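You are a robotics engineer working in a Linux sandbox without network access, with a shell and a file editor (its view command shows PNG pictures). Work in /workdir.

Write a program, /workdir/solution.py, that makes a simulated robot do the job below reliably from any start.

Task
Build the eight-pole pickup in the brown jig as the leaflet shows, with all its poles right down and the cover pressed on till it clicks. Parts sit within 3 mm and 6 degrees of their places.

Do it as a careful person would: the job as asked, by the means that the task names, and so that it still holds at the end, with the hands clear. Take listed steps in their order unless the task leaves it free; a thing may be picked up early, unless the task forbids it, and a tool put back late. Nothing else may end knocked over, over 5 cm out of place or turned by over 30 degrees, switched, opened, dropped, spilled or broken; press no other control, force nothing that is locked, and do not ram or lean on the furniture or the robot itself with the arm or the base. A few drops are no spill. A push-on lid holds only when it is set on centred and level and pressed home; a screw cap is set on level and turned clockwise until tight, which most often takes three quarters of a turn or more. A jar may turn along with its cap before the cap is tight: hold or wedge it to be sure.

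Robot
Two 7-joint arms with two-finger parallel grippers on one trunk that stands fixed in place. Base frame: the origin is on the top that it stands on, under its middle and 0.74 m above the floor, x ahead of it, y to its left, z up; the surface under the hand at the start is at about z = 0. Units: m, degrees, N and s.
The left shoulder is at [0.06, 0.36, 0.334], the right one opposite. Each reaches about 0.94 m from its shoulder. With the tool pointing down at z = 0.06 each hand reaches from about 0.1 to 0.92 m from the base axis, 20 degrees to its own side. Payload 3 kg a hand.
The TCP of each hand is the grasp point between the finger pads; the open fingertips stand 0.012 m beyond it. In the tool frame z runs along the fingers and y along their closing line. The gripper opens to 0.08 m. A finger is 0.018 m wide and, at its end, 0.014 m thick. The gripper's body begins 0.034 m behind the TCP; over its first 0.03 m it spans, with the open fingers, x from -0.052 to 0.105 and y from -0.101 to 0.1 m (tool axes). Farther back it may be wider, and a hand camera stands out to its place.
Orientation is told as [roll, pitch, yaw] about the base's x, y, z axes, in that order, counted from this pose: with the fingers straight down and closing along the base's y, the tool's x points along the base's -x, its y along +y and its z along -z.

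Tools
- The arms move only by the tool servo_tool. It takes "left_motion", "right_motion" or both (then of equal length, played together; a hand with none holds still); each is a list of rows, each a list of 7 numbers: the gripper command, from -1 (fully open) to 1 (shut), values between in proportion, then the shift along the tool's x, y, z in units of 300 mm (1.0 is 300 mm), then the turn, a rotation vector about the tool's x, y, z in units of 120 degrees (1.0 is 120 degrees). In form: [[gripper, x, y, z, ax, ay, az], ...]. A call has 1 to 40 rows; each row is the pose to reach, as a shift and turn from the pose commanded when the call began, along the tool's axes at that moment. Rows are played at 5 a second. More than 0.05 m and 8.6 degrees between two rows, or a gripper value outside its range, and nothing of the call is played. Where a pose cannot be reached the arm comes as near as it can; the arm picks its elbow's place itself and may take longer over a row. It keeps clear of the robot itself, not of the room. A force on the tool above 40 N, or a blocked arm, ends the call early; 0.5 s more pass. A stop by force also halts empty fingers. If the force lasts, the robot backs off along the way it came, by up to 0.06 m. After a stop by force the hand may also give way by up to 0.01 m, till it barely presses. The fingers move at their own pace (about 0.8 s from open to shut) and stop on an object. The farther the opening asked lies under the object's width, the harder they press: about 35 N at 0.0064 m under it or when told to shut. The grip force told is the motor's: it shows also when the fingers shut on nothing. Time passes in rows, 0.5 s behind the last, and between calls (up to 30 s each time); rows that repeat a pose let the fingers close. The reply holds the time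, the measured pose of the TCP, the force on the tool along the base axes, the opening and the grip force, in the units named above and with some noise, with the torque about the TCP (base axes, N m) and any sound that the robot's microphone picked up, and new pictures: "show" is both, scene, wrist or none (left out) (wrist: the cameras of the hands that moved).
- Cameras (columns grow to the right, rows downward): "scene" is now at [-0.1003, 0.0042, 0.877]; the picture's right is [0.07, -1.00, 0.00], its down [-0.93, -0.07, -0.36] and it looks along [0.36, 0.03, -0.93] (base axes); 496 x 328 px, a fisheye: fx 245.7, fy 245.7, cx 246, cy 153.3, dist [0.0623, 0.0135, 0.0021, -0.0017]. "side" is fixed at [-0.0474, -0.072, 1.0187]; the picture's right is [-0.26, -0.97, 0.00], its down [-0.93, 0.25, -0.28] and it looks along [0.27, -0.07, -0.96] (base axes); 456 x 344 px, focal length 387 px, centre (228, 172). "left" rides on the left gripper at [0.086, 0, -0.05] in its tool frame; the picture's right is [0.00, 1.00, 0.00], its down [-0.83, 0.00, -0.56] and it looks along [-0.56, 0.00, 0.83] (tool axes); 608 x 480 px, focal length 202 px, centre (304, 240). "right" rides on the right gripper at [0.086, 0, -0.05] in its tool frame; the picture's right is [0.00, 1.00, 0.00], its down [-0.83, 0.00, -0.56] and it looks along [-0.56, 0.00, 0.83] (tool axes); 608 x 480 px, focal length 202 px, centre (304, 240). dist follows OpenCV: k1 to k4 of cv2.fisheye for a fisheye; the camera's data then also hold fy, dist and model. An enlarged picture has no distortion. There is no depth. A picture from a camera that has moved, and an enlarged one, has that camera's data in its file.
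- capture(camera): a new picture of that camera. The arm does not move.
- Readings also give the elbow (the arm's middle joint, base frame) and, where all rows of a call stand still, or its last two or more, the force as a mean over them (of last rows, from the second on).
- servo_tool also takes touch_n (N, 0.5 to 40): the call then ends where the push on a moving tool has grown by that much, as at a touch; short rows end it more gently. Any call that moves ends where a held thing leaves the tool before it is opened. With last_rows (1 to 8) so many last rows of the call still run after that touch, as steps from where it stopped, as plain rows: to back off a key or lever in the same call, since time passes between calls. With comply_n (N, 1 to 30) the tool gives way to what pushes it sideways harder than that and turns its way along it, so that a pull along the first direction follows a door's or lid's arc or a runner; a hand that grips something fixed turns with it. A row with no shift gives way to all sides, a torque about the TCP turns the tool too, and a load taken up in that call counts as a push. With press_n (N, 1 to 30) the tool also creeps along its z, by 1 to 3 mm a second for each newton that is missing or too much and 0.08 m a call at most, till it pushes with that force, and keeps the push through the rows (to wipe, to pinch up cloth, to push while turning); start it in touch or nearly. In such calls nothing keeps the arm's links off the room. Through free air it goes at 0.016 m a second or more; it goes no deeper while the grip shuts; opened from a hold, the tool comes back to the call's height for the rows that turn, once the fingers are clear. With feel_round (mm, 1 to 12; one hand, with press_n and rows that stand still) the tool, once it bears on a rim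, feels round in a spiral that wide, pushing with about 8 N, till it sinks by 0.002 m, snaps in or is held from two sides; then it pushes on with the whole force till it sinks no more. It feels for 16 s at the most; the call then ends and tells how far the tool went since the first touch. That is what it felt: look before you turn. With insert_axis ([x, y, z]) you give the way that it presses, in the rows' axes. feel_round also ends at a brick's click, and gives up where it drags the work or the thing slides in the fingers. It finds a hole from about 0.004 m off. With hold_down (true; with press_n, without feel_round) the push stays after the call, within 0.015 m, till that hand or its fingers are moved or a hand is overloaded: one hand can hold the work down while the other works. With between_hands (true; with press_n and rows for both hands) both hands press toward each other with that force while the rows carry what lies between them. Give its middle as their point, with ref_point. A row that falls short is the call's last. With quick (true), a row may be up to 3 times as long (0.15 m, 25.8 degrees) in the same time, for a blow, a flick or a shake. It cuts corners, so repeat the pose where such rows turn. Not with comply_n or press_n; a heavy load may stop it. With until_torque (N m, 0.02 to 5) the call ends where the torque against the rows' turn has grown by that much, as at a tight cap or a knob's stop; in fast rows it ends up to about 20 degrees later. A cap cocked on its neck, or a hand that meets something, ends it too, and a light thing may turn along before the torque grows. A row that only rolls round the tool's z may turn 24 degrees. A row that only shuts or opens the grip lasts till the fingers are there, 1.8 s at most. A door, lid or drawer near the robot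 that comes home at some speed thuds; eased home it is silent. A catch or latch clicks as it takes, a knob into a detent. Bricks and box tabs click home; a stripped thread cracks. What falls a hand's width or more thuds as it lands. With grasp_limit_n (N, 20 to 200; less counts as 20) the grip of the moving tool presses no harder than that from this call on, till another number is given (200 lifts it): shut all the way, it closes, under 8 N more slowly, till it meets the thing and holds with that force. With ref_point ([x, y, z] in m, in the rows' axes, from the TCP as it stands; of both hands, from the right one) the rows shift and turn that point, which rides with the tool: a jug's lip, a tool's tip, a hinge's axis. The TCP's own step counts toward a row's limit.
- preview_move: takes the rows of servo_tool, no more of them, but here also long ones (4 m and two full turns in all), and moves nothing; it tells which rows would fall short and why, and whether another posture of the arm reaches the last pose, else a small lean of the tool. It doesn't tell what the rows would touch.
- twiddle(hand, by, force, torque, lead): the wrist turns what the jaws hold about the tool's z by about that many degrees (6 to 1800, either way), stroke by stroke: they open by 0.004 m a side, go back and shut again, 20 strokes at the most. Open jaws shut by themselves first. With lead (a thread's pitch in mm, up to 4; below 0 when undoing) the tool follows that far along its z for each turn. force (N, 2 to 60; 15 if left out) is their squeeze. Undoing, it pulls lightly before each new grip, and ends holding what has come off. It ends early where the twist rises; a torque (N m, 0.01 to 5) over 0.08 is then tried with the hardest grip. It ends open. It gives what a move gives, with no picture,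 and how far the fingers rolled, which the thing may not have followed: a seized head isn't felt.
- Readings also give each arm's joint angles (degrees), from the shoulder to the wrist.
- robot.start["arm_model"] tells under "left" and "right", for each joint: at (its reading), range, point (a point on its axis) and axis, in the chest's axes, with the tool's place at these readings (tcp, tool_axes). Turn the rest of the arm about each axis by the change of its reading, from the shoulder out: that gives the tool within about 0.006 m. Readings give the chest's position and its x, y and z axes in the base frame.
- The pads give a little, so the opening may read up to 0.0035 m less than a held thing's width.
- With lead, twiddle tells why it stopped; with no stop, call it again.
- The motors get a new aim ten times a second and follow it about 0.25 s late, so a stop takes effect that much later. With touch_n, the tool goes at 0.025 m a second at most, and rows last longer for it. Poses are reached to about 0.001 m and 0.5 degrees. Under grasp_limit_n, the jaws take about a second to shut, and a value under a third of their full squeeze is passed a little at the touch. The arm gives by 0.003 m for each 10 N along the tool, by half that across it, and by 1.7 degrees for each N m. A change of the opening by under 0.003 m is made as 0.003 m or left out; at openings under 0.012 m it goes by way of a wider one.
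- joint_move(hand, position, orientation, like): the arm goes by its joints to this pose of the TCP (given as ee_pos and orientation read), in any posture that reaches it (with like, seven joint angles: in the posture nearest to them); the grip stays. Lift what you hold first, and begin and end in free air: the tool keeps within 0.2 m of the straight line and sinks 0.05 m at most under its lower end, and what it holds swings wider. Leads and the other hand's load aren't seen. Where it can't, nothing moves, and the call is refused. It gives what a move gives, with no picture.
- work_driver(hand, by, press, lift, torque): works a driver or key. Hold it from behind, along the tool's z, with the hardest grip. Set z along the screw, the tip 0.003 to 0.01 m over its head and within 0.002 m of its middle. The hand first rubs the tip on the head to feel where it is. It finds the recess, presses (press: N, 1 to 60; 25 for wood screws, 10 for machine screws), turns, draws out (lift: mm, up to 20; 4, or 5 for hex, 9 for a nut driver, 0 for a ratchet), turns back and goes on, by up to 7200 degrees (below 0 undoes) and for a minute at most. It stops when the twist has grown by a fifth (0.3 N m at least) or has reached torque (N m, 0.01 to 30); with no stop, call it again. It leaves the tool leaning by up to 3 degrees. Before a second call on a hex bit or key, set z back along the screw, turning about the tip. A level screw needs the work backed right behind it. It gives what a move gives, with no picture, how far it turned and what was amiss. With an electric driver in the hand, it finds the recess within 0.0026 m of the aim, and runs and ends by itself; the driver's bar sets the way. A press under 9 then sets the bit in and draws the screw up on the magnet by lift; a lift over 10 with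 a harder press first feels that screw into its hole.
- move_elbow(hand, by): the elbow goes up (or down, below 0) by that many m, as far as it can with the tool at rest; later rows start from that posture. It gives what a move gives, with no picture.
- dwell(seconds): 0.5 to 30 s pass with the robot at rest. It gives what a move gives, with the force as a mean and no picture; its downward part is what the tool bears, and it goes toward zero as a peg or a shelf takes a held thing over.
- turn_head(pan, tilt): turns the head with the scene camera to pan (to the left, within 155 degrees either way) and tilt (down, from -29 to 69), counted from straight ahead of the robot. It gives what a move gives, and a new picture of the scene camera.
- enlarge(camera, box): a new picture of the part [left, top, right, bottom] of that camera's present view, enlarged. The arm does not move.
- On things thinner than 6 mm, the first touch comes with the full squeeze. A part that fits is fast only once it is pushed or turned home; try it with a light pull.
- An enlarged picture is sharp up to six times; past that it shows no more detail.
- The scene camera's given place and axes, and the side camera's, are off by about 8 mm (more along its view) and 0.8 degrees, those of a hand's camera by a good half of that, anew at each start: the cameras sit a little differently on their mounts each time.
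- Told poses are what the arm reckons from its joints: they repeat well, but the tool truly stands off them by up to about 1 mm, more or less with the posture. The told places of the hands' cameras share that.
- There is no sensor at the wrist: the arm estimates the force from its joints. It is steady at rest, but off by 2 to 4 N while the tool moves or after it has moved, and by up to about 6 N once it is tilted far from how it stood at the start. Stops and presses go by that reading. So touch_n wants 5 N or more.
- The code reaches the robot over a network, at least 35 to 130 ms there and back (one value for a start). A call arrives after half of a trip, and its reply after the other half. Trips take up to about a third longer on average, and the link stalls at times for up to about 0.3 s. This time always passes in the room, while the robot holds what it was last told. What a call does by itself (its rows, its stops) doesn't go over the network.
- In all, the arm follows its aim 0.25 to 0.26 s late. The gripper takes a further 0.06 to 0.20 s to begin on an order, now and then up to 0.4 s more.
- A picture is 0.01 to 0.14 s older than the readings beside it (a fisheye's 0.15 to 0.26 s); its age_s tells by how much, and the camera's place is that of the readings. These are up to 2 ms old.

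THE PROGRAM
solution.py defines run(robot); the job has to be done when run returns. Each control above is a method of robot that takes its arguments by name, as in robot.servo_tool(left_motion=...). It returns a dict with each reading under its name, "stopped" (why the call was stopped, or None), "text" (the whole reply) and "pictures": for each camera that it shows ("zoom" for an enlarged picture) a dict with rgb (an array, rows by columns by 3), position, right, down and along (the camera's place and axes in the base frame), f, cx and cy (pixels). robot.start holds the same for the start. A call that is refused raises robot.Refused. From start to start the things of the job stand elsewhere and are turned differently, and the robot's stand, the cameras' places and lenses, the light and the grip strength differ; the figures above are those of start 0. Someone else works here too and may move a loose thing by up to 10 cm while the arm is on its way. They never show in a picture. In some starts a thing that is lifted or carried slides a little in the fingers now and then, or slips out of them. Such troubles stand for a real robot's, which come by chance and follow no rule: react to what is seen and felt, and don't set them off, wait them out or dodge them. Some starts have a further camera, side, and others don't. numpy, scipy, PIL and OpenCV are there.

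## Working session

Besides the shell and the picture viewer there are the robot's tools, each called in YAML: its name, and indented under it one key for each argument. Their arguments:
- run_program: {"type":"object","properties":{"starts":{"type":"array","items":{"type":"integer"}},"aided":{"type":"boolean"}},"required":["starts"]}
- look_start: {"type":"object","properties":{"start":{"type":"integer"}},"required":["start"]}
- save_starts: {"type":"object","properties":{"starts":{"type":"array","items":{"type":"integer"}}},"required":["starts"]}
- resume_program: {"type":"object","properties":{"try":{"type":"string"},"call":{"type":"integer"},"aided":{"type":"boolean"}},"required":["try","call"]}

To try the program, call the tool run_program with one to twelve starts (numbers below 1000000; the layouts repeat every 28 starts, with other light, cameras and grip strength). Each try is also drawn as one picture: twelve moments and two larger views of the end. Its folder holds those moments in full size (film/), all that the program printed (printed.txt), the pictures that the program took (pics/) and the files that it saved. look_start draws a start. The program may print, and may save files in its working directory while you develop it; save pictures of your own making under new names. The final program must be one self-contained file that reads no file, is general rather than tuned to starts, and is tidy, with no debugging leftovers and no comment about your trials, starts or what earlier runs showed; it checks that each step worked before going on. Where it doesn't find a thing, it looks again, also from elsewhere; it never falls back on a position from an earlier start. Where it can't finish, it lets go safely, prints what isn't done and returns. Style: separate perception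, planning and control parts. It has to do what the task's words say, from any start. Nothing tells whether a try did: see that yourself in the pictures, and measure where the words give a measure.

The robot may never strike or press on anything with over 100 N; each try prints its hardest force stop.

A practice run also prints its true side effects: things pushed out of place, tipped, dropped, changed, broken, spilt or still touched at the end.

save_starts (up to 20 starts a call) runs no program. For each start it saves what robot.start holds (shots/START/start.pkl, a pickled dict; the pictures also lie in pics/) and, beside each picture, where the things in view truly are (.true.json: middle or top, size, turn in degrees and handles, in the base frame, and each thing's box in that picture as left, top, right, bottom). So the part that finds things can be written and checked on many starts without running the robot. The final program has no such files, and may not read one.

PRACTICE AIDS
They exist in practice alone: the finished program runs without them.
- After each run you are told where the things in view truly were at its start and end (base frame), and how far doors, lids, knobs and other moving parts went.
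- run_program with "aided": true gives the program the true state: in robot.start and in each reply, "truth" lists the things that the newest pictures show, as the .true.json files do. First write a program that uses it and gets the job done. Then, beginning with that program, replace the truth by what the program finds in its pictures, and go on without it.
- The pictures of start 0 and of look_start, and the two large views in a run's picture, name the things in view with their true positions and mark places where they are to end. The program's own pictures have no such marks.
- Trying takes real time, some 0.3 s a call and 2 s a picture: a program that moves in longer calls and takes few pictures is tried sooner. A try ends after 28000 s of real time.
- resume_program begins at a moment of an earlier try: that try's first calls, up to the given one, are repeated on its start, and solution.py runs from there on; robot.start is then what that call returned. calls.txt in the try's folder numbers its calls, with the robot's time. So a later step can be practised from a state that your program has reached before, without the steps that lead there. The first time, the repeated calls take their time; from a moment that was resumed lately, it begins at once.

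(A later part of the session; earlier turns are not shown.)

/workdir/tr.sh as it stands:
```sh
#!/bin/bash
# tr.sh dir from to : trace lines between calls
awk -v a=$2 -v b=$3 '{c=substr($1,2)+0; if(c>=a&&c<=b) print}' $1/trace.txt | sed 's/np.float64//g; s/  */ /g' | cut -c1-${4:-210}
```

run_program:
  starts: [27,49,50,53,42,30,31,32]

```text
start 27: the program ran to its end; ended at 412 s after 345 calls; force stops 0; side effects: none; picture: runs/025_start27/film.png
truly, at the start (base frame, m): brass baseplate middle [0.138, -0.041, 0.009], turned 15.0 degrees; flat ceramic magnet middle [0.312, -0.356, 0.003], turned -78.0 degrees; wound copper coil middle [0.216, -0.308, 0.006], turned 79.0 degrees; wound copper coil middle [0.442, -0.091, 0.006], turned -90.0 degrees; steel pole piece middle [0.36, -0.271, 0.012], turned -146.0 degrees; steel pole piece middle [0.273, -0.294, 0.012], turned -137.0 degrees; steel pole piece middle [0.328, -0.285, 0.012], turned 109.0 degrees; steel pole piece middle [0.463, -0.016, 0.012], turned -51.0 degrees; cream pickup cover middle [0.355, -0.051, 0.008], turned 24.0 degrees; pickup leaflet middle [0.595, -0.117, 0.133], turned -89.0 degrees; boxed tuner set middle [0.3, -0.575, 0.017], turned -90.0 degrees; carton leaflet middle [0.504, -0.72, 0.133], turned -90.0 degrees; boxed pickup middle [0.225, -0.46, 0.018], turned 0.0 degrees; boxed knob set middle [0.3, -0.7, 0.015], turned -90.0 degrees; brown shipping carton front top flap middle [0.204, -0.63, 0.002], turned to 0.0 degrees (shut 90.0, open 0.0); teal guitar body middle [0.346, 0.221, 0.035], turned -90.0 degrees
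truly, at the end (base frame, m): brass baseplate middle [0.325, -0.196, 0.023], turned 90.0 degrees; flat ceramic magnet middle [0.325, -0.195, 0.019], turned -90.0 degrees; wound copper coil middle [0.313, -0.195, 0.028], turned 90.0 degrees; wound copper coil middle [0.337, -0.195, 0.028], turned -90.0 degrees; steel pole piece middle [0.337, -0.167, 0.028], turned -144.0 degrees; steel pole piece middle [0.313, -0.223, 0.028], turned -146.0 degrees; steel pole piece middle [0.337, -0.205, 0.028], turned -8.0 degrees; steel pole piece middle [0.313, -0.167, 0.028], turned -138.0 degrees; steel pole piece middle [0.313, -0.186, 0.028], turned 100.0 degrees; steel pole piece middle [0.313, -0.205, 0.028], turned 108.0 degrees; steel pole piece middle [0.336, -0.186, 0.028], turned 47.0 degrees; steel pole piece middle [0.337, -0.224, 0.028], turned -36.0 degrees; cream pickup cover middle [0.325, -0.196, 0.029], turned 90.0 degrees; pickup leaflet middle [0.595, -0.117, 0.133], turned -89.0 degrees; brown shipping carton back top flap middle [0.204, -0.78, 0.011], turned to 0.0 degrees (shut 90.0, open 0.0); boxed bridge middle [0.3, -0.82, 0.014], turned -90.0 degrees
truly, parts that move: brown shipping carton front top flap turns from 90 (shut) to 0 (open) degrees: 0 at the start, 0 to 0 on the way, 0 at the end; brown shipping carton back top flap turns from 90 (shut) to 0 (open) degrees: 0 at the start, 0 to 0 on the way, 0 at the end; brown shipping carton left top flap turns from 90 (shut) to 0 (open) degrees: 0 at the start, 0 to 0 on the way, 0 at the end
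[305] Setback: the pole has to be taken in another way.
[343] The pickup is built.
real 753 calls 345

start 49: the program ran to its end; ended at 2597 s after 1575 calls; force stops 0; side effects: none; picture: runs/025_start49/film.png
truly, at the start (base frame, m): brass baseplate middle [0.138, -0.127, 0.009], turned -91.0 degrees; flat ceramic magnet middle [0.339, -0.431, 0.003], turned -58.0 degrees; wound copper coil middle [0.219, -0.38, 0.006], turned -121.0 degrees; wound copper coil middle [0.438, -0.207, 0.006], turned -99.0 degrees; steel pole piece middle [0.188, -0.263, 0.012], turned -172.0 degrees; steel pole piece middle [0.406, -0.51, 0.012], turned 34.0 degrees; steel pole piece middle [0.28, -0.428, 0.012], turned 92.0 degrees; steel pole piece middle [0.347, -0.376, 0.012], turned 108.0 degrees; steel pole piece middle [0.187, -0.496, 0.012], turned 78.0 degrees; steel pole piece middle [0.277, -0.459, 0.012], turned 127.0 degrees; steel pole piece middle [0.27, -0.497, 0.012], turned 180.0 degrees; cream pickup cover middle [0.236, -0.189, 0.008], turned 4.0 degrees; pickup leaflet middle [0.579, -0.25, 0.133], turned -90.0 degrees; boxed pickup middle [0.225, -0.56, 0.018], turned 0.0 degrees; boxed tuner set middle [0.3, -0.675, 0.017], turned -90.0 degrees; brown shipping carton left top flap middle [0.2, -0.7, 0.008], turned to 0.0 degrees (shut 90.0, open 0.0)
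truly, at the end (base frame, m): brass baseplate middle [0.326, -0.296, 0.023], turned -90.0 degrees; flat ceramic magnet middle [0.326, -0.296, 0.019], turned -90.0 degrees; wound copper coil middle [0.337, -0.296, 0.028], turned -90.0 degrees; wound copper coil middle [0.315, -0.296, 0.028], turned 90.0 degrees; steel pole piece middle [0.315, -0.287, 0.028], turned -157.0 degrees; steel pole piece middle [0.337, -0.267, 0.028], turned 34.0 degrees; steel pole piece middle [0.315, -0.306, 0.028], turned 107.0 degrees; steel pole piece middle [0.314, -0.325, 0.028], turned 108.0 degrees; steel pole piece middle [0.337, -0.305, 0.028], turned 138.0 degrees; steel pole piece middle [0.315, -0.268, 0.028], turned 142.0 degrees; steel pole piece middle [0.338, -0.286, 0.028], turned -150.0 degrees; steel pole piece middle [0.337, -0.325, 0.028], turned -176.0 degrees; cream pickup cover middle [0.326, -0.296, 0.029], turned 89.0 degrees; teal guitar body middle [0.346, 0.121, 0.035], turned -90.0 degrees; pickup leaflet middle [0.579, -0.25, 0.133], turned -90.0 degrees; boxed knob set middle [0.3, -0.8, 0.015], turned -90.0 degrees
truly, parts that move: brown shipping carton left top flap turns from 90 (shut) to 0 (open) degrees: 0 at the start, 0 to 0 on the way, 0 at the end; brown shipping carton back top flap turns from 90 (shut) to 0 (open) degrees: 0 at the start, 0 to 0 on the way, 0 at the end
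[1570] The pickup is built.
real 3941 calls 1572

start 50: the program ran to its end; ended at 657 s after 552 calls; force stops 0; side effects: none; picture: runs/025_start50/film.png
truly, at the start (base frame, m): brass baseplate middle [0.16, -0.07, 0.009], turned 153.0 degrees; flat ceramic magnet middle [0.151, -0.254, 0.003], turned -139.0 degrees; wound copper coil middle [0.227, -0.313, 0.006], turned 101.0 degrees; wound copper coil middle [0.444, -0.115, 0.006], turned -72.0 degrees; steel pole piece middle [0.292, -0.293, 0.012], turned 174.0 degrees; steel pole piece middle [0.214, -0.159, 0.012], turned 44.0 degrees; steel pole piece middle [0.324, -0.296, 0.012], turned 44.0 degrees; steel pole piece middle [0.213, -0.196, 0.012], turned 44.0 degrees; steel pole piece middle [0.284, -0.324, 0.012], turned 162.0 degrees; steel pole piece middle [0.268, -0.194, 0.012], turned -124.0 degrees; steel pole piece middle [0.382, -0.205, 0.005], turned -73.0 degrees; cream pickup cover middle [0.326, -0.089, 0.008], turned -13.0 degrees; pickup leaflet middle [0.595, -0.11, 0.133], turned -91.0 degrees; boxed tuner set middle [0.3, -0.575, 0.017], turned -90.0 degrees; boxed pickup middle [0.225, -0.46, 0.018], turned 0.0 degrees; carton leaflet middle [0.504, -0.72, 0.133], turned -90.0 degrees
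truly, at the end (base frame, m): brass baseplate middle [0.325, -0.196, 0.023], turned 90.0 degrees; flat ceramic magnet middle [0.326, -0.196, 0.019], turned 90.0 degrees; wound copper coil middle [0.338, -0.196, 0.028], turned 90.0 degrees; wound copper coil middle [0.314, -0.196, 0.028], turned -90.0 degrees; steel pole piece middle [0.314, -0.187, 0.028], turned 173.0 degrees; steel pole piece middle [0.338, -0.187, 0.028], turned 127.0 degrees; steel pole piece middle [0.338, -0.168, 0.028], turned 59.0 degrees; steel pole piece middle [0.314, -0.206, 0.028], turned 44.0 degrees; steel pole piece middle [0.313, -0.168, 0.028], turned 60.0 degrees; steel pole piece middle [0.337, -0.206, 0.028], turned 161.0 degrees; steel pole piece middle [0.337, -0.225, 0.028], turned 128.0 degrees; cream pickup cover middle [0.325, -0.196, 0.029], turned 90.0 degrees; boxed tuner set middle [0.3, -0.575, 0.017], turned -90.0 degrees; boxed pickup middle [0.225, -0.46, 0.018], turned 0.0 degrees; carton leaflet middle [0.504, -0.72, 0.133], turned -90.0 degrees; brown shipping carton left top flap middle [0.2, -0.6, 0.008], turned to 0.0 degrees (shut 90.0, open 0.0)
truly, parts that move: brown shipping carton left top flap turns from 90 (shut) to 0 (open) degrees: 0 at the start, 0 to 0 on the way, 0 at the end; brown shipping carton back top flap turns from 90 (shut) to 0 (open) degrees: 0 at the start, 0 to 0 on the way, 0 at the end; brown shipping carton back wall turns from 90 (shut) to 0 (open) degrees: 178 at the start, 178 to 178 on the way, 178 at the end; brown shipping carton front top flap turns from 90 (shut) to 0 (open) degrees: 0 at the start, 0 to 0 on the way, 0 at the end; brown shipping carton left wall turns from 90 (shut) to 0 (open) degrees: 2 at the start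, 2 to 2 on the way, 2 at the end; brown shipping carton left bottom flap turns from 90 (shut) to 0 (open) degrees: 0 at the start, 0 to 0 on the way, 0 at the end
[91] Setback: the magnet is held so that it cannot be set in.
[353] Setback: the pole has not stayed where it was set down.
[467] Setback: the fingers do not get hold of the cover.
[549] The pickup is built.
real 1175 calls 551

start 53: the program ran to its end; ended at 447 s after 367 calls; force stops 0; side effects: none; picture: runs/025_start53/film.png
truly, at the start (base frame, m): brass baseplate middle [0.158, -0.141, 0.009], turned -98.0 degrees; flat ceramic magnet middle [0.342, -0.365, 0.003], turned 145.0 degrees; wound copper coil middle [0.082, -0.164, 0.006], turned 73.0 degrees; wound copper coil middle [0.195, -0.059, 0.006], turned 5.0 degrees; steel pole piece middle [0.391, -0.162, 0.005], turned 101.0 degrees; steel pole piece middle [0.306, -0.412, 0.012], turned 73.0 degrees; steel pole piece middle [0.459, -0.096, 0.012], turned -127.0 degrees; cream pickup cover middle [0.37, -0.074, 0.008], turned 21.0 degrees; pickup leaflet middle [0.593, -0.193, 0.133], turned -90.0 degrees; carton leaflet middle [0.504, -0.72, 0.133], turned -90.0 degrees; boxed tuner set middle [0.3, -0.575, 0.017], turned -90.0 degrees; boxed pickup middle [0.225, -0.46, 0.018], turned 0.0 degrees; boxed knob set middle [0.3, -0.7, 0.015], turned -90.0 degrees; teal guitar body middle [0.346, 0.221, 0.035], turned -90.0 degrees; brown shipping carton left wall middle [0.115, -0.6, 0.008], turned to 2.0 degrees (shut 90.0, open 0.0); boxed bridge middle [0.3, -0.82, 0.014], turned -90.0 degrees
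truly, at the end (base frame, m): brass baseplate middle [0.325, -0.196, 0.023], turned -90.0 degrees; flat ceramic magnet middle [0.326, -0.196, 0.019], turned -90.0 degrees; wound copper coil middle [0.337, -0.196, 0.028], turned 90.0 degrees; wound copper coil middle [0.314, -0.196, 0.028], turned -90.0 degrees; steel pole piece middle [0.314, -0.168, 0.028], turned 114.0 degrees; steel pole piece middle [0.337, -0.225, 0.028], turned 106.0 degrees; steel pole piece middle [0.337, -0.206, 0.028], turned 15.0 degrees; steel pole piece middle [0.314, -0.187, 0.028], turned 80.0 degrees; steel pole piece middle [0.314, -0.225, 0.028], turned 111.0 degrees; steel pole piece middle [0.337, -0.168, 0.028], turned 73.0 degrees; steel pole piece middle [0.338, -0.187, 0.028], turned -142.0 degrees; steel pole piece middle [0.314, -0.206, 0.028], turned -31.0 degrees; cream pickup cover middle [0.325, -0.196, 0.029], turned 90.0 degrees; pickup leaflet middle [0.593, -0.193, 0.133], turned -90.0 degrees; brown shipping carton back top flap middle [0.204, -0.78, 0.011], turned to 0.0 degrees (shut 90.0, open 0.0); boxed bridge middle [0.3, -0.82, 0.014], turned -90.0 degrees
truly, parts that move: brown shipping carton left wall turns from 90 (shut) to 0 (open) degrees: 2 at the start, 2 to 2 on the way, 2 at the end; brown shipping carton left top flap turns from 90 (shut) to 0 (open) degrees: 0 at the start, 0 to 0 on the way, 0 at the end; brown shipping carton back top flap turns from 90 (shut) to 0 (open) degrees: 0 at the start, 0 to 0 on the way, 0 at the end
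[365] The pickup is built.
real 799 calls 367

start 42: the program ran to its end; ended at 718 s after 504 calls; force stops 0; side effects: none; picture: runs/025_start42/film.png
truly, at the start (base frame, m): brass baseplate middle [0.197, -0.298, 0.009], turned -82.0 degrees; flat ceramic magnet middle [0.254, -0.545, 0.003], turned 149.0 degrees; wound copper coil middle [0.33, -0.481, 0.006], turned -2.0 degrees; wound copper coil middle [0.425, -0.308, 0.006], turned 108.0 degrees; steel pole piece middle [0.276, -0.426, 0.012], turned -178.0 degrees; steel pole piece middle [0.344, -0.318, 0.012], turned 38.0 degrees; steel pole piece middle [0.257, -0.254, 0.012], turned -145.0 degrees; steel pole piece middle [0.133, -0.497, 0.012], turned -62.0 degrees; steel pole piece middle [0.21, -0.472, 0.012], turned -119.0 degrees; steel pole piece middle [0.24, -0.477, 0.012], turned 81.0 degrees; steel pole piece middle [0.34, -0.55, 0.012], turned -73.0 degrees; steel pole piece middle [0.278, -0.33, 0.012], turned 57.0 degrees; cream pickup cover middle [0.335, -0.265, 0.008], turned 0.0 degrees; brown shipping carton left bottom flap middle [0.03, -0.8, 0.008], turned to 0.0 degrees (shut 90.0, open 0.0); brown shipping carton left wall middle [0.115, -0.8, 0.008], turned to 2.0 degrees (shut 90.0, open 0.0); brown shipping carton front bottom flap middle [0.026, -0.83, 0.002], turned to 0.0 degrees (shut 90.0, open 0.0)
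truly, at the end (base frame, m): brass baseplate middle [0.326, -0.396, 0.023], turned -90.0 degrees; flat ceramic magnet middle [0.325, -0.396, 0.019], turned -90.0 degrees; wound copper coil middle [0.314, -0.396, 0.028], turned -90.0 degrees; wound copper coil middle [0.338, -0.396, 0.028], turned 90.0 degrees; steel pole piece middle [0.313, -0.424, 0.028], turned -163.0 degrees; steel pole piece middle [0.313, -0.367, 0.028], turned 36.0 degrees; steel pole piece middle [0.314, -0.405, 0.028], turned -159.0 degrees; steel pole piece middle [0.338, -0.367, 0.028], turned -4.0 degrees; steel pole piece middle [0.337, -0.386, 0.028], turned -104.0 degrees; steel pole piece middle [0.338, -0.405, 0.028], turned 125.0 degrees; steel pole piece middle [0.337, -0.424, 0.028], turned -58.0 degrees; steel pole piece middle [0.314, -0.386, 0.028], turned 57.0 degrees; cream pickup cover middle [0.326, -0.396, 0.029], turned -90.0 degrees; teal guitar body middle [0.346, 0.021, 0.035], turned -90.0 degrees; boxed tuner set middle [0.3, -0.775, 0.017], turned -90.0 degrees; brown shipping carton left top flap middle [0.2, -0.8, 0.008], turned to 0.0 degrees (shut 90.0, open 0.0)
truly, parts that move: brown shipping carton left bottom flap turns from 90 (shut) to 0 (open) degrees: 0 at the start, 0 to 0 on the way, 0 at the end; brown shipping carton left wall turns from 90 (shut) to 0 (open) degrees: 2 at the start, 2 to 2 on the way, 2 at the end; brown shipping carton front bottom flap turns from 90 (shut) to 0 (open) degrees: 0 at the start, 0 to 0 on the way, 0 at the end; brown shipping carton left top flap turns from 90 (shut) to 0 (open) degrees: 0 at the start, 0 to 0 on the way, 0 at the end
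[141] Setback: the right arm finds no way to [ 220. -395.   18.].
[489] The pickup is built.
real 1333 calls 498

start 30: the program ran to its end; ended at 710 s after 464 calls; force stops 0; side effects: none; picture: runs/025_start30/film.png
truly, at the start (base frame, m): brass baseplate middle [0.232, -0.262, 0.009], turned -135.0 degrees; flat ceramic magnet middle [0.1, -0.488, 0.003], turned 79.0 degrees; wound copper coil middle [0.204, -0.382, 0.006], turned -89.0 degrees; wound copper coil middle [0.193, -0.539, 0.006], turned 76.0 degrees; steel pole piece middle [0.244, -0.334, 0.012], turned 161.0 degrees; steel pole piece middle [0.244, -0.536, 0.012], turned 178.0 degrees; steel pole piece middle [0.323, -0.579, 0.012], turned -147.0 degrees; steel pole piece middle [0.424, -0.543, 0.012], turned -62.0 degrees; steel pole piece middle [0.256, -0.492, 0.012], turned -32.0 degrees; steel pole piece middle [0.385, -0.458, 0.012], turned -163.0 degrees; steel pole piece middle [0.411, -0.608, 0.012], turned -66.0 degrees; steel pole piece middle [0.335, -0.315, 0.012], turned 94.0 degrees; cream pickup cover middle [0.411, -0.299, 0.008], turned -75.0 degrees; brown shipping carton left bottom flap middle [0.03, -0.8, 0.008], turned to 0.0 degrees (shut 90.0, open 0.0); brown shipping carton left wall middle [0.115, -0.8, 0.008], turned to 2.0 degrees (shut 90.0, open 0.0); brown shipping carton front bottom flap middle [0.026, -0.83, 0.002], turned to 0.0 degrees (shut 90.0, open 0.0)
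truly, at the end (base frame, m): brass baseplate middle [0.325, -0.396, 0.023], turned -90.0 degrees; flat ceramic magnet middle [0.325, -0.395, 0.019], turned -90.0 degrees; wound copper coil middle [0.313, -0.396, 0.028], turned 90.0 degrees; wound copper coil middle [0.337, -0.395, 0.028], turned -90.0 degrees; steel pole piece middle [0.314, -0.387, 0.028], turned 161.0 degrees; steel pole piece middle [0.336, -0.424, 0.028], turned 163.0 degrees; steel pole piece middle [0.313, -0.425, 0.028], turned -119.0 degrees; steel pole piece middle [0.337, -0.367, 0.028], turned 57.0 degrees; steel pole piece middle [0.336, -0.405, 0.028], turned 13.0 degrees; steel pole piece middle [0.313, -0.406, 0.028], turned -164.0 degrees; steel pole piece middle [0.337, -0.386, 0.028], turned -112.0 degrees; steel pole piece middle [0.314, -0.367, 0.028], turned 94.0 degrees; cream pickup cover middle [0.325, -0.396, 0.029], turned -90.0 degrees; teal guitar body middle [0.346, 0.021, 0.035], turned -90.0 degrees; boxed tuner set middle [0.3, -0.775, 0.017], turned -90.0 degrees; brown shipping carton left top flap middle [0.2, -0.8, 0.008], turned to 0.0 degrees (shut 90.0, open 0.0)
truly, parts that move: brown shipping carton left bottom flap turns from 90 (shut) to 0 (open) degrees: 0 at the start, 0 to 0 on the way, 0 at the end; brown shipping carton left wall turns from 90 (shut) to 0 (open) degrees: 2 at the start, 2 to 2 on the way, 2 at the end; brown shipping carton front bottom flap turns from 90 (shut) to 0 (open) degrees: 0 at the start, 0 to 0 on the way, 0 at the end; brown shipping carton left top flap turns from 90 (shut) to 0 (open) degrees: 0 at the start, 0 to 0 on the way, 0 at the end; brown shipping carton front top flap turns from 90 (shut) to 0 (open) degrees: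 0 at the start, 0 to 0 on the way, 0 at the end
[202] Setback: the right arm finds no way to [ 213. -367.   22.].
[425] Setback: the cover has to be taken in another way.
[449] The pickup is built.
real 1198 calls 458

start 31: the program ran to its end; ended at 404 s after 354 calls; force stops 0; side effects: none; picture: runs/025_start31/film.png
truly, at the start (base frame, m): brass baseplate middle [0.105, -0.185, 0.009], turned -55.0 degrees; flat ceramic magnet middle [0.179, -0.207, 0.003], turned -80.0 degrees; wound copper coil middle [0.268, -0.279, 0.006], turned 99.0 degrees; wound copper coil middle [0.322, -0.483, 0.006], turned -93.0 degrees; steel pole piece middle [0.217, -0.253, 0.012], turned 93.0 degrees; steel pole piece middle [0.416, -0.233, 0.012], turned 81.0 degrees; steel pole piece middle [0.383, -0.336, 0.012], turned -136.0 degrees; steel pole piece middle [0.295, -0.118, 0.012], turned -170.0 degrees; steel pole piece middle [0.193, -0.37, 0.012], turned 104.0 degrees; steel pole piece middle [0.279, -0.361, 0.012], turned 33.0 degrees; steel pole piece middle [0.464, -0.307, 0.012], turned -112.0 degrees; steel pole piece middle [0.38, -0.24, 0.012], turned -74.0 degrees; cream pickup cover middle [0.271, -0.171, 0.008], turned -1.0 degrees; boxed pickup middle [0.225, -0.56, 0.018], turned 0.0 degrees; pickup leaflet middle [0.589, -0.241, 0.133], turned -93.0 degrees; boxed tuner set middle [0.3, -0.675, 0.017], turned -90.0 degrees
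truly, at the end (base frame, m): brass baseplate middle [0.325, -0.296, 0.023], turned 90.0 degrees; flat ceramic magnet middle [0.325, -0.296, 0.019], turned -90.0 degrees; wound copper coil middle [0.337, -0.296, 0.028], turned 90.0 degrees; wound copper coil middle [0.313, -0.296, 0.028], turned -90.0 degrees; steel pole piece middle [0.313, -0.267, 0.028], turned 112.0 degrees; steel pole piece middle [0.337, -0.325, 0.028], turned 66.0 degrees; steel pole piece middle [0.312, -0.286, 0.028], turned -135.0 degrees; steel pole piece middle [0.337, -0.306, 0.028], turned -172.0 degrees; steel pole piece middle [0.337, -0.268, 0.028], turned 90.0 degrees; steel pole piece middle [0.313, -0.305, 0.028], turned 37.0 degrees; steel pole piece middle [0.337, -0.287, 0.028], turned -112.0 degrees; steel pole piece middle [0.313, -0.324, 0.028], turned -89.0 degrees; cream pickup cover middle [0.325, -0.296, 0.029], turned 89.0 degrees; teal guitar body middle [0.346, 0.121, 0.035], turned -90.0 degrees; pickup leaflet middle [0.589, -0.241, 0.133], turned -93.0 degrees; boxed knob set middle [0.3, -0.8, 0.015], turned -90.0 degrees
truly, parts that move: brown shipping carton left top flap turns from 90 (shut) to 0 (open) degrees: 0 at the start, 0 to 0 on the way, 0 at the end; brown shipping carton back top flap turns from 90 (shut) to 0 (open) degrees: 0 at the start, 0 to 0 on the way, 0 at the end
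[352] The pickup is built.
real 759 calls 354

start 32: the program ran to its end; ended at 469 s after 404 calls; force stops 0; side effects: none; picture: runs/025_start32/film.png
truly, at the start (base frame, m): brass baseplate middle [0.242, -0.058, 0.009], turned 90.0 degrees; flat ceramic magnet middle [0.107, -0.237, 0.003], turned 37.0 degrees; wound copper coil middle [0.082, -0.135, 0.006], turned 75.0 degrees; wound copper coil middle [0.447, -0.131, 0.006], turned -87.0 degrees; steel pole piece middle [0.403, -0.36, 0.012], turned 23.0 degrees; steel pole piece middle [0.307, -0.34, 0.012], turned 38.0 degrees; steel pole piece middle [0.379, -0.225, 0.012], turned 154.0 degrees; steel pole piece middle [0.245, -0.273, 0.012], turned 132.0 degrees; steel pole piece middle [0.366, -0.288, 0.012], turned -95.0 degrees; cream pickup cover middle [0.357, -0.063, 0.008], turned 115.0 degrees; carton leaflet middle [0.504, -0.72, 0.133], turned -90.0 degrees; boxed tuner set middle [0.3, -0.575, 0.017], turned -90.0 degrees; boxed knob set middle [0.3, -0.7, 0.015], turned -90.0 degrees; pickup leaflet middle [0.585, -0.16, 0.133], turned -90.0 degrees; boxed pickup middle [0.225, -0.46, 0.018], turned 0.0 degrees; brown shipping carton left top flap middle [0.2, -0.6, 0.008], turned to 0.0 degrees (shut 90.0, open 0.0)
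truly, at the end (base frame, m): brass baseplate middle [0.326, -0.196, 0.023], turned 90.0 degrees; flat ceramic magnet middle [0.326, -0.197, 0.019], turned 89.0 degrees; wound copper coil middle [0.314, -0.196, 0.028], turned 90.0 degrees; wound copper coil middle [0.337, -0.196, 0.028], turned -90.0 degrees; steel pole piece middle [0.337, -0.225, 0.028], turned 51.0 degrees; steel pole piece middle [0.338, -0.206, 0.028], turned 23.0 degrees; steel pole piece middle [0.314, -0.225, 0.028], turned 132.0 degrees; steel pole piece middle [0.314, -0.206, 0.028], turned -166.0 degrees; cream pickup cover middle [0.326, -0.196, 0.029], turned 90.0 degrees; pickup leaflet middle [0.585, -0.16, 0.133], turned -90.0 degrees; brown shipping carton back top flap middle [0.204, -0.78, 0.011], turned to 0.0 degrees (shut 90.0, open 0.0); boxed bridge middle [0.3, -0.82, 0.014], turned -90.0 degrees; boxed knob set middle [0.3, -0.7, 0.015], turned -90.0 degrees; brown shipping carton back wall middle [0.115, -0.78, 0.011], turned to 178.0 degrees (shut 90.0, open 0.0)
truly, parts that move: brown shipping carton left top flap turns from 90 (shut) to 0 (open) degrees: 0 at the start, 0 to 0 on the way, 0 at the end; brown shipping carton front top flap turns from 90 (shut) to 0 (open) degrees: 0 at the start, 0 to 0 on the way, 0 at the end; brown shipping carton back top flap turns from 90 (shut) to 0 (open) degrees: 0 at the start, 0 to 0 on the way, 0 at the end; brown shipping carton left wall turns from 90 (shut) to 0 (open) degrees: 2 at the start, 2 to 2 on the way, 2 at the end; brown shipping carton back wall turns from 90 (shut) to 0 (open) degrees: 178 at the start, 178 to 178 on the way, 178 at the end
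[325] Setback: the cover is not where it was.
[402] The pickup is built.
real 862 calls 404
```

```bash
cd /workdir; grep -n "MOVE\|!!\|SURVEY" runs/025_start49/trace.txt | sed 's/np.float64//g; s/  */ /g' | cut -c1-170 | awk 'NR<=30 || NR>=95' | head -70; grep -c MOVE runs/025_start49/trace.txt
```

```text
17:[46] SURVEY True (323.86,-294.95,0.00) yaw 89.88 tilt [0. 0.] [('cover', 235.0, -189.0, 8.0, 0.69), ('baseplate', 137.0, -127.0, 9.0, 0.69), ('coil', 217.0, -380.0, 6.
18:[46] MOVE baseplate ('left', 'baseplate', 'seat', 0.4, '[ 137. -127. 14. -91. -0. 0.]', (57.6), '[ 324. -295. 28. -90. -0. 0.]')
43:[68] MOVE magnet ('left', 'magnet', 'seat', 2.2, '[ 334. -424. 18. 122. 20. 0.]', (22.8), '[ 324. -288. 37. 89. 20. 0.]')
68:[88] MOVE coil ('left', 'coil', 'drag', 4.8, '[ 441. -206. 26. 11. -22. 0.]', 36.0, '[ 428. -203. 26. -39. -22. 0.]')
84:[103] MOVE coil ('left', 'coil', 'seat', 4.3, '[ 412. -225. 21. -130. 20. -0.]', (33.5), '[ 312. -268. 50. 90. 20. 0.]')
110:[124] MOVE coil ('left', 'coil', 'relay', 8.9, '[ 232. -356. 22. 59. 30. 0.]', (33.5), '[ 240. -275. 22. 45. 30. 0.]')
133:[148] MOVE coil ('left', 'coil', 'seat', 0.8, '[ 227. -288. 19. -135. -0. 0.]', (33.5), '[ 336. -286. 48. -90. 0. -0.]')
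167:[177] MOVE pole ('left', 'pole', 'seat', 0.5, '[ 346. -376. 28. 120. 10. 0.]', (20.5), '[ 312. -325. 56. 120. 10. -0.]')
192:[198] MOVE pole ('left', 'pole', 'seat', 1.3, '[ 279. -428. 28. 105. 10. 0.]', (20.5), '[ 313. -306. 56. 120. 10. -0.]')
221:[224] MOVE pole ('left', 'pole', 'seat', 1.9, '[ 187. -263. 28. -150. -10. 0.]', (20.5), '[ 313. -287. 56. -135. -10. -0.]')
251:[251] MOVE pole ('left', 'pole', 'seat', 3.0, '[ 276. -459. 29. 90. 20. 0.]', (20.5), '[ 313. -268. 57. 105. 20. -0.]')
279:[276] MOVE pole ('right', 'pole', 'seat', 4.3, '[ 404. -510. 29. 30. 20. 0.]', (20.5), '[ 336. -268. 57. 30. 20. 0.]')
311:[304] MOVE pole ('right', 'pole', 'seat', 3.7, '[ 268. -497. 29. -30. 20. 0.]', (20.5), '[ 336. -286. 57. 0. 20. 0.]')
340:[328] MOVE pole ('right', 'pole', 'seat', 7.1, '[ 186. -495. 33. -45. 30. 0.]', (20.5), '[ 336. -305. 61. 15. 30. 0.]')
369:[354] MOVE pole ('left', 'pole', 'relay', 18.4, '[ 116. -250. 30. -105. -33. 0.]', (20.5), '[ 220. -256. 30. -90. -31. -0.]')
374:[359] MOVE pole ('left', 'pole', 'relay', 14.7, '[ 116. -250. 30. -120. -27. 0.]', (20.5), '[ 260. -275. 30. -90. -27. -0.]')
376:[360] MOVE pole ('left', 'pole', 'relay', 16.6, '[ 116. -250. 30. -90. -33. 0.]', (20.5), '[ 260. -256. 30. -90. -31. -0.]')
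378:[361] MOVE pole ('left', 'cover', 'relay', 0.2, '[ 235. -189. 16. 4. -0. 0.]', (62.4), '[ 240. -155. 16. 0. -0. 0.]')
394:[376] MOVE pole ('left', 'cover', 'relay', 0.1, '[ 240. -155. 16. -0. 0. -0.]', (62.4), '[ 220. -155. 16. 0. -0. 0.]')
410:[391] MOVE pole ('left', 'cover', 'relay', 0.1, '[ 220. -158. 16. 0. 0. 0.]', (62.4), '[ 220. -155. 16. 0. -0. 0.]')
428:[408] MOVE pole ('left', 'cover', 'relay', 0.3, '[ 221. -156. 17. -0. 10. -0.]', (62.4), '[ 220. -155. 17. 0. 10. 0.]')
444:[423] MOVE pole ('left', 'cover', 'relay', 0.4, '[ 220. -155. 16. -180. -0. 0.]', (62.4), '[ 220. -155. 16. 180. -0. 0.]')
461:[439] MOVE pole ('left', 'cover', 'relay', 0.3, '[ 220. -156. 17. 180. 10. -0.]', (62.4), '[ 220. -155. 17. 180. 10. 0.]')
477:[454] MOVE pole ('left', 'cover', 'relay', 0.4, '[ 210. -155. 16. 180. 0. -0.]', (62.4), '[ 210. -155. 16. 180. -0. 0.]')
493:[469] MOVE pole ('left', 'cover', 'relay', 0.4, '[ 220. -156. 21. 180. 0. -0.]', (62.4), '[ 220. -155. 21. 180. -0. 0.]')
509:[484] MOVE pole ('left', 'cover', 'relay', 0.4, '[ 231. -155. 16. 180. 0. -0.]', (62.4), '[ 230. -155. 16. 180. -0. 0.]')
525:[499] MOVE pole ('left', 'cover', 'relay', 0.6, '[ 230. -155. 16. 1. -0. -0.]', (62.4), '[ 230. -155. 16. 0. -0. 0.]')
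546:[519] MOVE pole ('left', 'cover', 'relay', 0.4, '[ 221. -156. 21. 0. 0. -0.]', (62.4), '[ 220. -155. 21. 0. -0. 0.]')
562:[534] MOVE pole ('left', 'cover', 'relay', 0.4, '[ 210. -156. 16. 0. 0. 0.]', (62.4), '[ 210. -155. 16. 0. -0. 0.]')
578:[549] MOVE pole ('left', 'cover', 'relay', 0.5, '[ 221. -155. 22. -0. 10. 0.]', (62.4), '[ 220. -155. 22. 0. 10. 0.]')
92
```

```bash
cd /workdir && ./tr.sh runs/025_start49 350 362 260;  grep -n "MOVE\|!!\|SURVEY" runs/025_start49/trace.txt | sed 's/np.float64//g; s/  */ /g' | cut -c1-170 | tail -12; ./tr.sh runs/025_start49 1490 1560 200 | grep -v sighting | tail -32; cat mkbench.py 2>/dev/null || grep -l "benches/" *.py
```

```text
[350] r follow t=464 [ 335.4 -305.4 56.3 15.2 29.8 -0.3] err [-0.36 0.09 0.5 ] F [ 0.2 -2.1 1.3] w 8.3 {'touch_n': 6.0} 
[350] ENTER pole True lift 5.5 off [-0.36 0.09 6. ]
[351] r follow t=465 [ 335.4 -305.4 56.3 15.2 29.8 -0.3] err [-0.18 0.04 0.25] F [ 0.1 -2. 1.5] w 16.2 
[352] r follow t=467 [ 336.1 -305.5 69.4 15.2 29.8 -0.3] err [ 0.53 -0.09 -0.34] F [-0.4 -2. -0.5] w 16.2 
[353] sighting jig sup 0.41 n 440 moved [-0.13 -0.2 0.15 0. -0. 0.04] f 491
[354] sighting coil sup 0.43 n 92 moved [ 0.1 -0.38 -0.28 -0. -0. -0.38] f 1212
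[354] seated_fit pole sup 0.67 n 46 moved [-0.1 0.08 -0. 0. 0. -0. ] f 1212
[354] SITS pole True rel [-0.05 -0.12 -0. ]
[354] MOVE pole ('left', 'pole', 'relay', 18.4, '[ 116. -250. 30. -105. -33. 0.]', (20.5), '[ 220. -256. 30. -90. -31. -0.]')
[356] r follow t=490 [ 349. -499.7 330.3 -0. 14.9 0.1] err [-1. 0.3 0.3] F [-0.3 -1. -0.9] w 16.2 
[357] r jump t=492 [ 225. -782. 440. -45. 0. 0.] True q [ 8. -46. -56. 121. -36. 89. 8.] dq 2 w 16.2 
[358] l jump t=494 [ 279. -100. 330. 0. -0. 0.] True q [ 47. -6. 18. 126. 2. 60. 63.] dq 3 w 16.6 
[359] SHORT 1 [ 116. -250. 30. -105. -33. 0.] row 3 (row 3: the arm would meet the robot's body; short by 0.003 m and 1.0 degrees; no clear posture reaches the last pose from here; it does with the tool turned by [3.0, 12.0, -8.0] degrees about t
[359] MOVE pole ('left', 'pole', 'relay', 14.7, '[ 116. -250. 30. -120. -27. 0.]', (20.5), '[ 260. -275. 30. -90. -27. -0.]')
[360] SHORT 1 [ 116. -250. 30. -120. -27. 0.] row 4 (row 4: the arm would meet the robot's body; short by 0.012 m and 4.0 degrees; no clear posture reaches the last pose from here; it does with the tool turned by [-14.0, -3.0, 5.0] degrees about 
[360] MOVE pole ('left', 'pole', 'relay', 16.6, '[ 116. -250. 30. -90. -33. 0.]', (20.5), '[ 260. -256. 30. -90. -31. -0.]')
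[361] SHORT 1 [ 116. -250. 30. -90. -33. 0.] row 3 (row 3: the arm would meet the robot's body; short by 0.009 m and 2.0 degrees; no clear posture reaches the last pose from here; it does with the tool turned by [0.0, 13.0, -8.0] degrees about t
[361] MOVE pole ('left', 'cover', 'relay', 0.2, '[ 235. -189. 16. 4. -0. 0.]', (62.4), '[ 240. -155. 16. 0. -0. 0.]')
1442:[1362] MOVE pole ('left', 'cover', 'relay', 1.7, '[ 220. -155. 16. 180. 0. -0.]', (62.4), '[ 220. -155. 16. 180. -0. 0.]')
1458:[1377] MOVE pole ('left', 'cover', 'relay', 1.7, '[ 241. -155. 21. -180. 0. -0.]', (62.4), '[ 240. -155. 21. 180. -0. 0.]')
1475:[1393] MOVE pole ('left', 'cover', 'relay', 1.7, '[ 200. -155. 21. 180. 0. -0.]', (62.4), '[ 200. -155. 21. 180. -0. 0.]')
1491:[1408] MOVE pole ('left', 'cover', 'relay', 1.7, '[ 220. -155. 23. -180. 20. -0.]', (62.4), '[ 220. -155. 23. -135. 20. 0.]')
1507:[1423] MOVE pole ('left', 'cover', 'relay', 0.7, '[ 213. -162. 21. -135. 0. -0.]', (62.4), '[ 213. -162. 21. -135. -0. 0.]')
1523:[1438] MOVE pole ('left', 'cover', 'relay', 0.7, '[ 227. -148. 21. -135. 0. -0.]', (62.4), '[ 227. -148. 21. -135. -0. 0.]')
1539:[1453] MOVE pole ('left', 'cover', 'relay', 0.8, '[ 220. -155. 17. -135. -10. -0.]', (62.4), '[ 220. -155. 17. -135. -10. -0.]')
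1555:[1468] MOVE pole ('left', 'cover', 'relay', 0.8, '[ 219. -156. 22. 45. 10. -0.]', (62.4), '[ 240. -155. 22. 45. 10. -0.]')
1571:[1483] MOVE pole ('left', 'pole', 'relay', 11.4, '[ 116. -250. 30. -120. -33. 0.]', (20.5), '[ 239. -256. 30. -135. -31. -0.]')
1594:[1505] MOVE pole ('left', 'pole', 'seat', 0.3, '[ 240. -255. 27. -180. -0. -0.]', (20.5), '[ 336. -324. 55. -165. -0. -0.]')
1620:[1526] MOVE cover ('left', 'cover', 'seat', 0.4, '[ 241. -155. 16. -135. 0. 0.]', (62.4), '[ 324. -296. 38. -90. 0. -0.]')
1672:[1570] !! The pickup is built.
[1528] arrived q [ 61. 27. 9. 127. -10. 26. -58.] planned [ 71. 34. -0. 125. 0. 21. -65.] clear [113.]
[1530] l follow t=2536 [ 241. -154.6 32. -135.3 0.1 0. ] err [-0.43 -0.2 0.49] F [-1.2 -0.2 -0.5] w 62.6 
[1531] l follow t=2537 [ 240.8 -154.8 16.1 -135.3 0.1 -0.1] err [-0.63 -0.4 0.1 ] F [-1.1 -0.1 0.1] w 62.6 {'touch_n': 8.0} 
[1532] l follow t=2539 [ 240.8 -154.8 16.1 -135.3 0.1 0. ] err [-0.57 -0.36 0.09] F [-1.1 -0.2 0.2] w 50.8 
[1533] fit cover sup 0.74 n 272 moved [-0.3 -0.1 0.09 -0.12 0.27 -0.11] f 510
[1534] l follow t=2541 [ 241.1 -154.3 65.5 -135.3 0.1 0. ] err [-0.28 0.15 -0.11] F [-0.4 0.3 -3.1] w 50.8 
[1536] l follow t=2543 [ 324. -295.7 65.6 -90.2 -0. 0.1] err [-0.41 0.35 -0.03] F [-0.3 0.7 0.1] w 50.8 
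[1536] arrived q [ 68. 48. 0. 87. -1. 45. -22.] planned [ 67. 51. 2. 86. -2. 43. -21.] clear [65.]
[1538] fit cover sup 0.66 n 272 moved [ 0.52 0.04 -0.31 0.11 -0.26 0.11] f 432
[1539] l follow t=2545 [ 324.8 -296.5 59.3 -89.3 -0.3 -0.3] err [ 0.27 -0.12 0.19] F [-2. -0.4 -1. ] w 50.8 
[1540] l follow t=2547 [ 324.9 -296.7 59.5 -89.3 -0.3 -0.3] err [ 0.37 -0.32 0.39] F [ 0.9 0.9 -1.3] w 50.8 
[1541] l follow t=2548 [ 324.3 -296.3 59.6 -89.3 -0.3 -0.3] err [-0.23 0.08 0.49] F [ 0.3 1.3 -0.8] w 50.8 
[1542] l follow t=2550 [ 324.5 -296.3 38.4 -89.3 -0.2 0.3] err [-0.03 0.08 5.29] F [-0.7 1.5 -0.7] w 50.8 {'touch_n': 6.0} NO stopped in row 7 (left hand): the force on the tool changed by as much as 
[1543] l follow t=2551 [ 324.6 -296.3 38.3 -89.3 -0. 0.1] err [0.07 0.08 5.19] F [-1. 0.8 0.6] w 50.8 {'touch_n': 6.0} NO stopped in row 3 (left hand): the force on the tool changed by as much as was 
[1543] ENTER cover True lift 0.0 off [0.07 0.08 1.19]
[1544] l follow t=2553 [ 325. -296.8 37.9 -89.4 -0. 0. ] err [ 0.4 -0.5 -0.4] F [-6.1 13.4 21.9] w 50.8 {'press_n': 20.0} 
[1545] l follow t=2556 [ 325.1 -296.7 38. -89.4 -0.2 0. ] err [0.1 0.1 0.1] F [-6. 15.1 27.2] w 50.8 {'press_n': 26.0} 
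[1546] l follow t=2558 [ 325.3 -296.8 37.9 -89.4 -0.4 -0.1] err [ 0.2 -0.1 -0.1] F [-6.1 15.6 31.5] w 50.8 {'press_n': 30.0} 
[1547] l follow t=2559 [ 324.4 -296.6 49.6 -89.3 -0.1 0.1] err [ -0.95 0.2 -15.93] F [ 0.1 0.8 -2.3] w 50.8 NO 
[1548] l follow t=2560 [ 325.2 -296.5 65.2 -89.4 -0.5 -0.2] err [-0.15 0.3 -0.33] F [ 0.9 2. -1.6] w 50.8 
[1550] fit cover sup 0.71 n 272 moved [ 0.33 0.01 -0.17 0.06 0.28 0.1 ] f 428
[1551] l follow t=2563 [ 324.8 -295.9 59.5 -88.9 -0.1 0.1] err [ 0.1 -0.37 0.39] F [-1.7 1.3 0.6] w 50.8 
[1552] l follow t=2564 [ 325. -295.4 59.2 -88.9 -0.1 0.1] err [0.3 0.13 0.09] F [ 0.5 -1.5 -1.3] w 50.8 
[1553] l follow t=2565 [ 325. -295.5 59. -88.9 -0.1 0.1] err [ 0.3 0.03 -0.11] F [ 0.6 0.3 -2.9] w 50.8 
[1554] l follow t=2567 [ 325.1 -296.1 38.3 -88.9 -0.2 0.1] err [ 0.4 -0.57 5.19] F [ 0.9 -1.1 -0.7] w 50.8 {'touch_n': 6.0} NO stopped in row 8 (left hand): the force on the tool changed by as much as
[1555] l follow t=2568 [ 325. -296.4 38.2 -88.9 -0.2 0.1] err [ 0.3 -0.87 5.09] F [ 0.7 -0.7 -0.3] w 50.8 {'touch_n': 6.0} NO stopped in row 3 (left hand): the force on the tool changed by as much as 
[1555] ENTER cover True lift 0.0 off [ 0.3 -0.87 1.09]
[1556] l follow t=2570 [ 325.4 -297. 37.8 -88.9 -0.3 0. ] err [ 0.4 -0.6 -0.4] F [-4.1 11. 20.7] w 50.8 {'press_n': 20.0} 
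[1557] l follow t=2573 [ 325.4 -297. 37.8 -88.9 -0.3 0. ] err [0. 0. 0.] F [-3.1 9.9 23.9] w 50.8 {'press_n': 26.0} 
[1558] l follow t=2575 [ 325.4 -297.1 37.7 -88.9 -0.4 -0. ] err [ 0. -0.1 -0.1] F [-4.6 14.1 29.7] w 50.8 {'press_n': 30.0} 
[1559] l follow t=2577 [ 324.6 -295.9 49. -88.9 -0.1 0.1] err [ -0.8 1.2 -16.49] F [-3.7 -0.4 -0.8] w 50.8 NO 
[1560] l follow t=2578 [ 326.1 -297. 65.4 -88.9 -0.8 0.1] err [ 0.7 0.1 -0.09] F [ 1.7 -0.3 -2.6] w 50.8 
t_pl2.py
t_sv4.py
```

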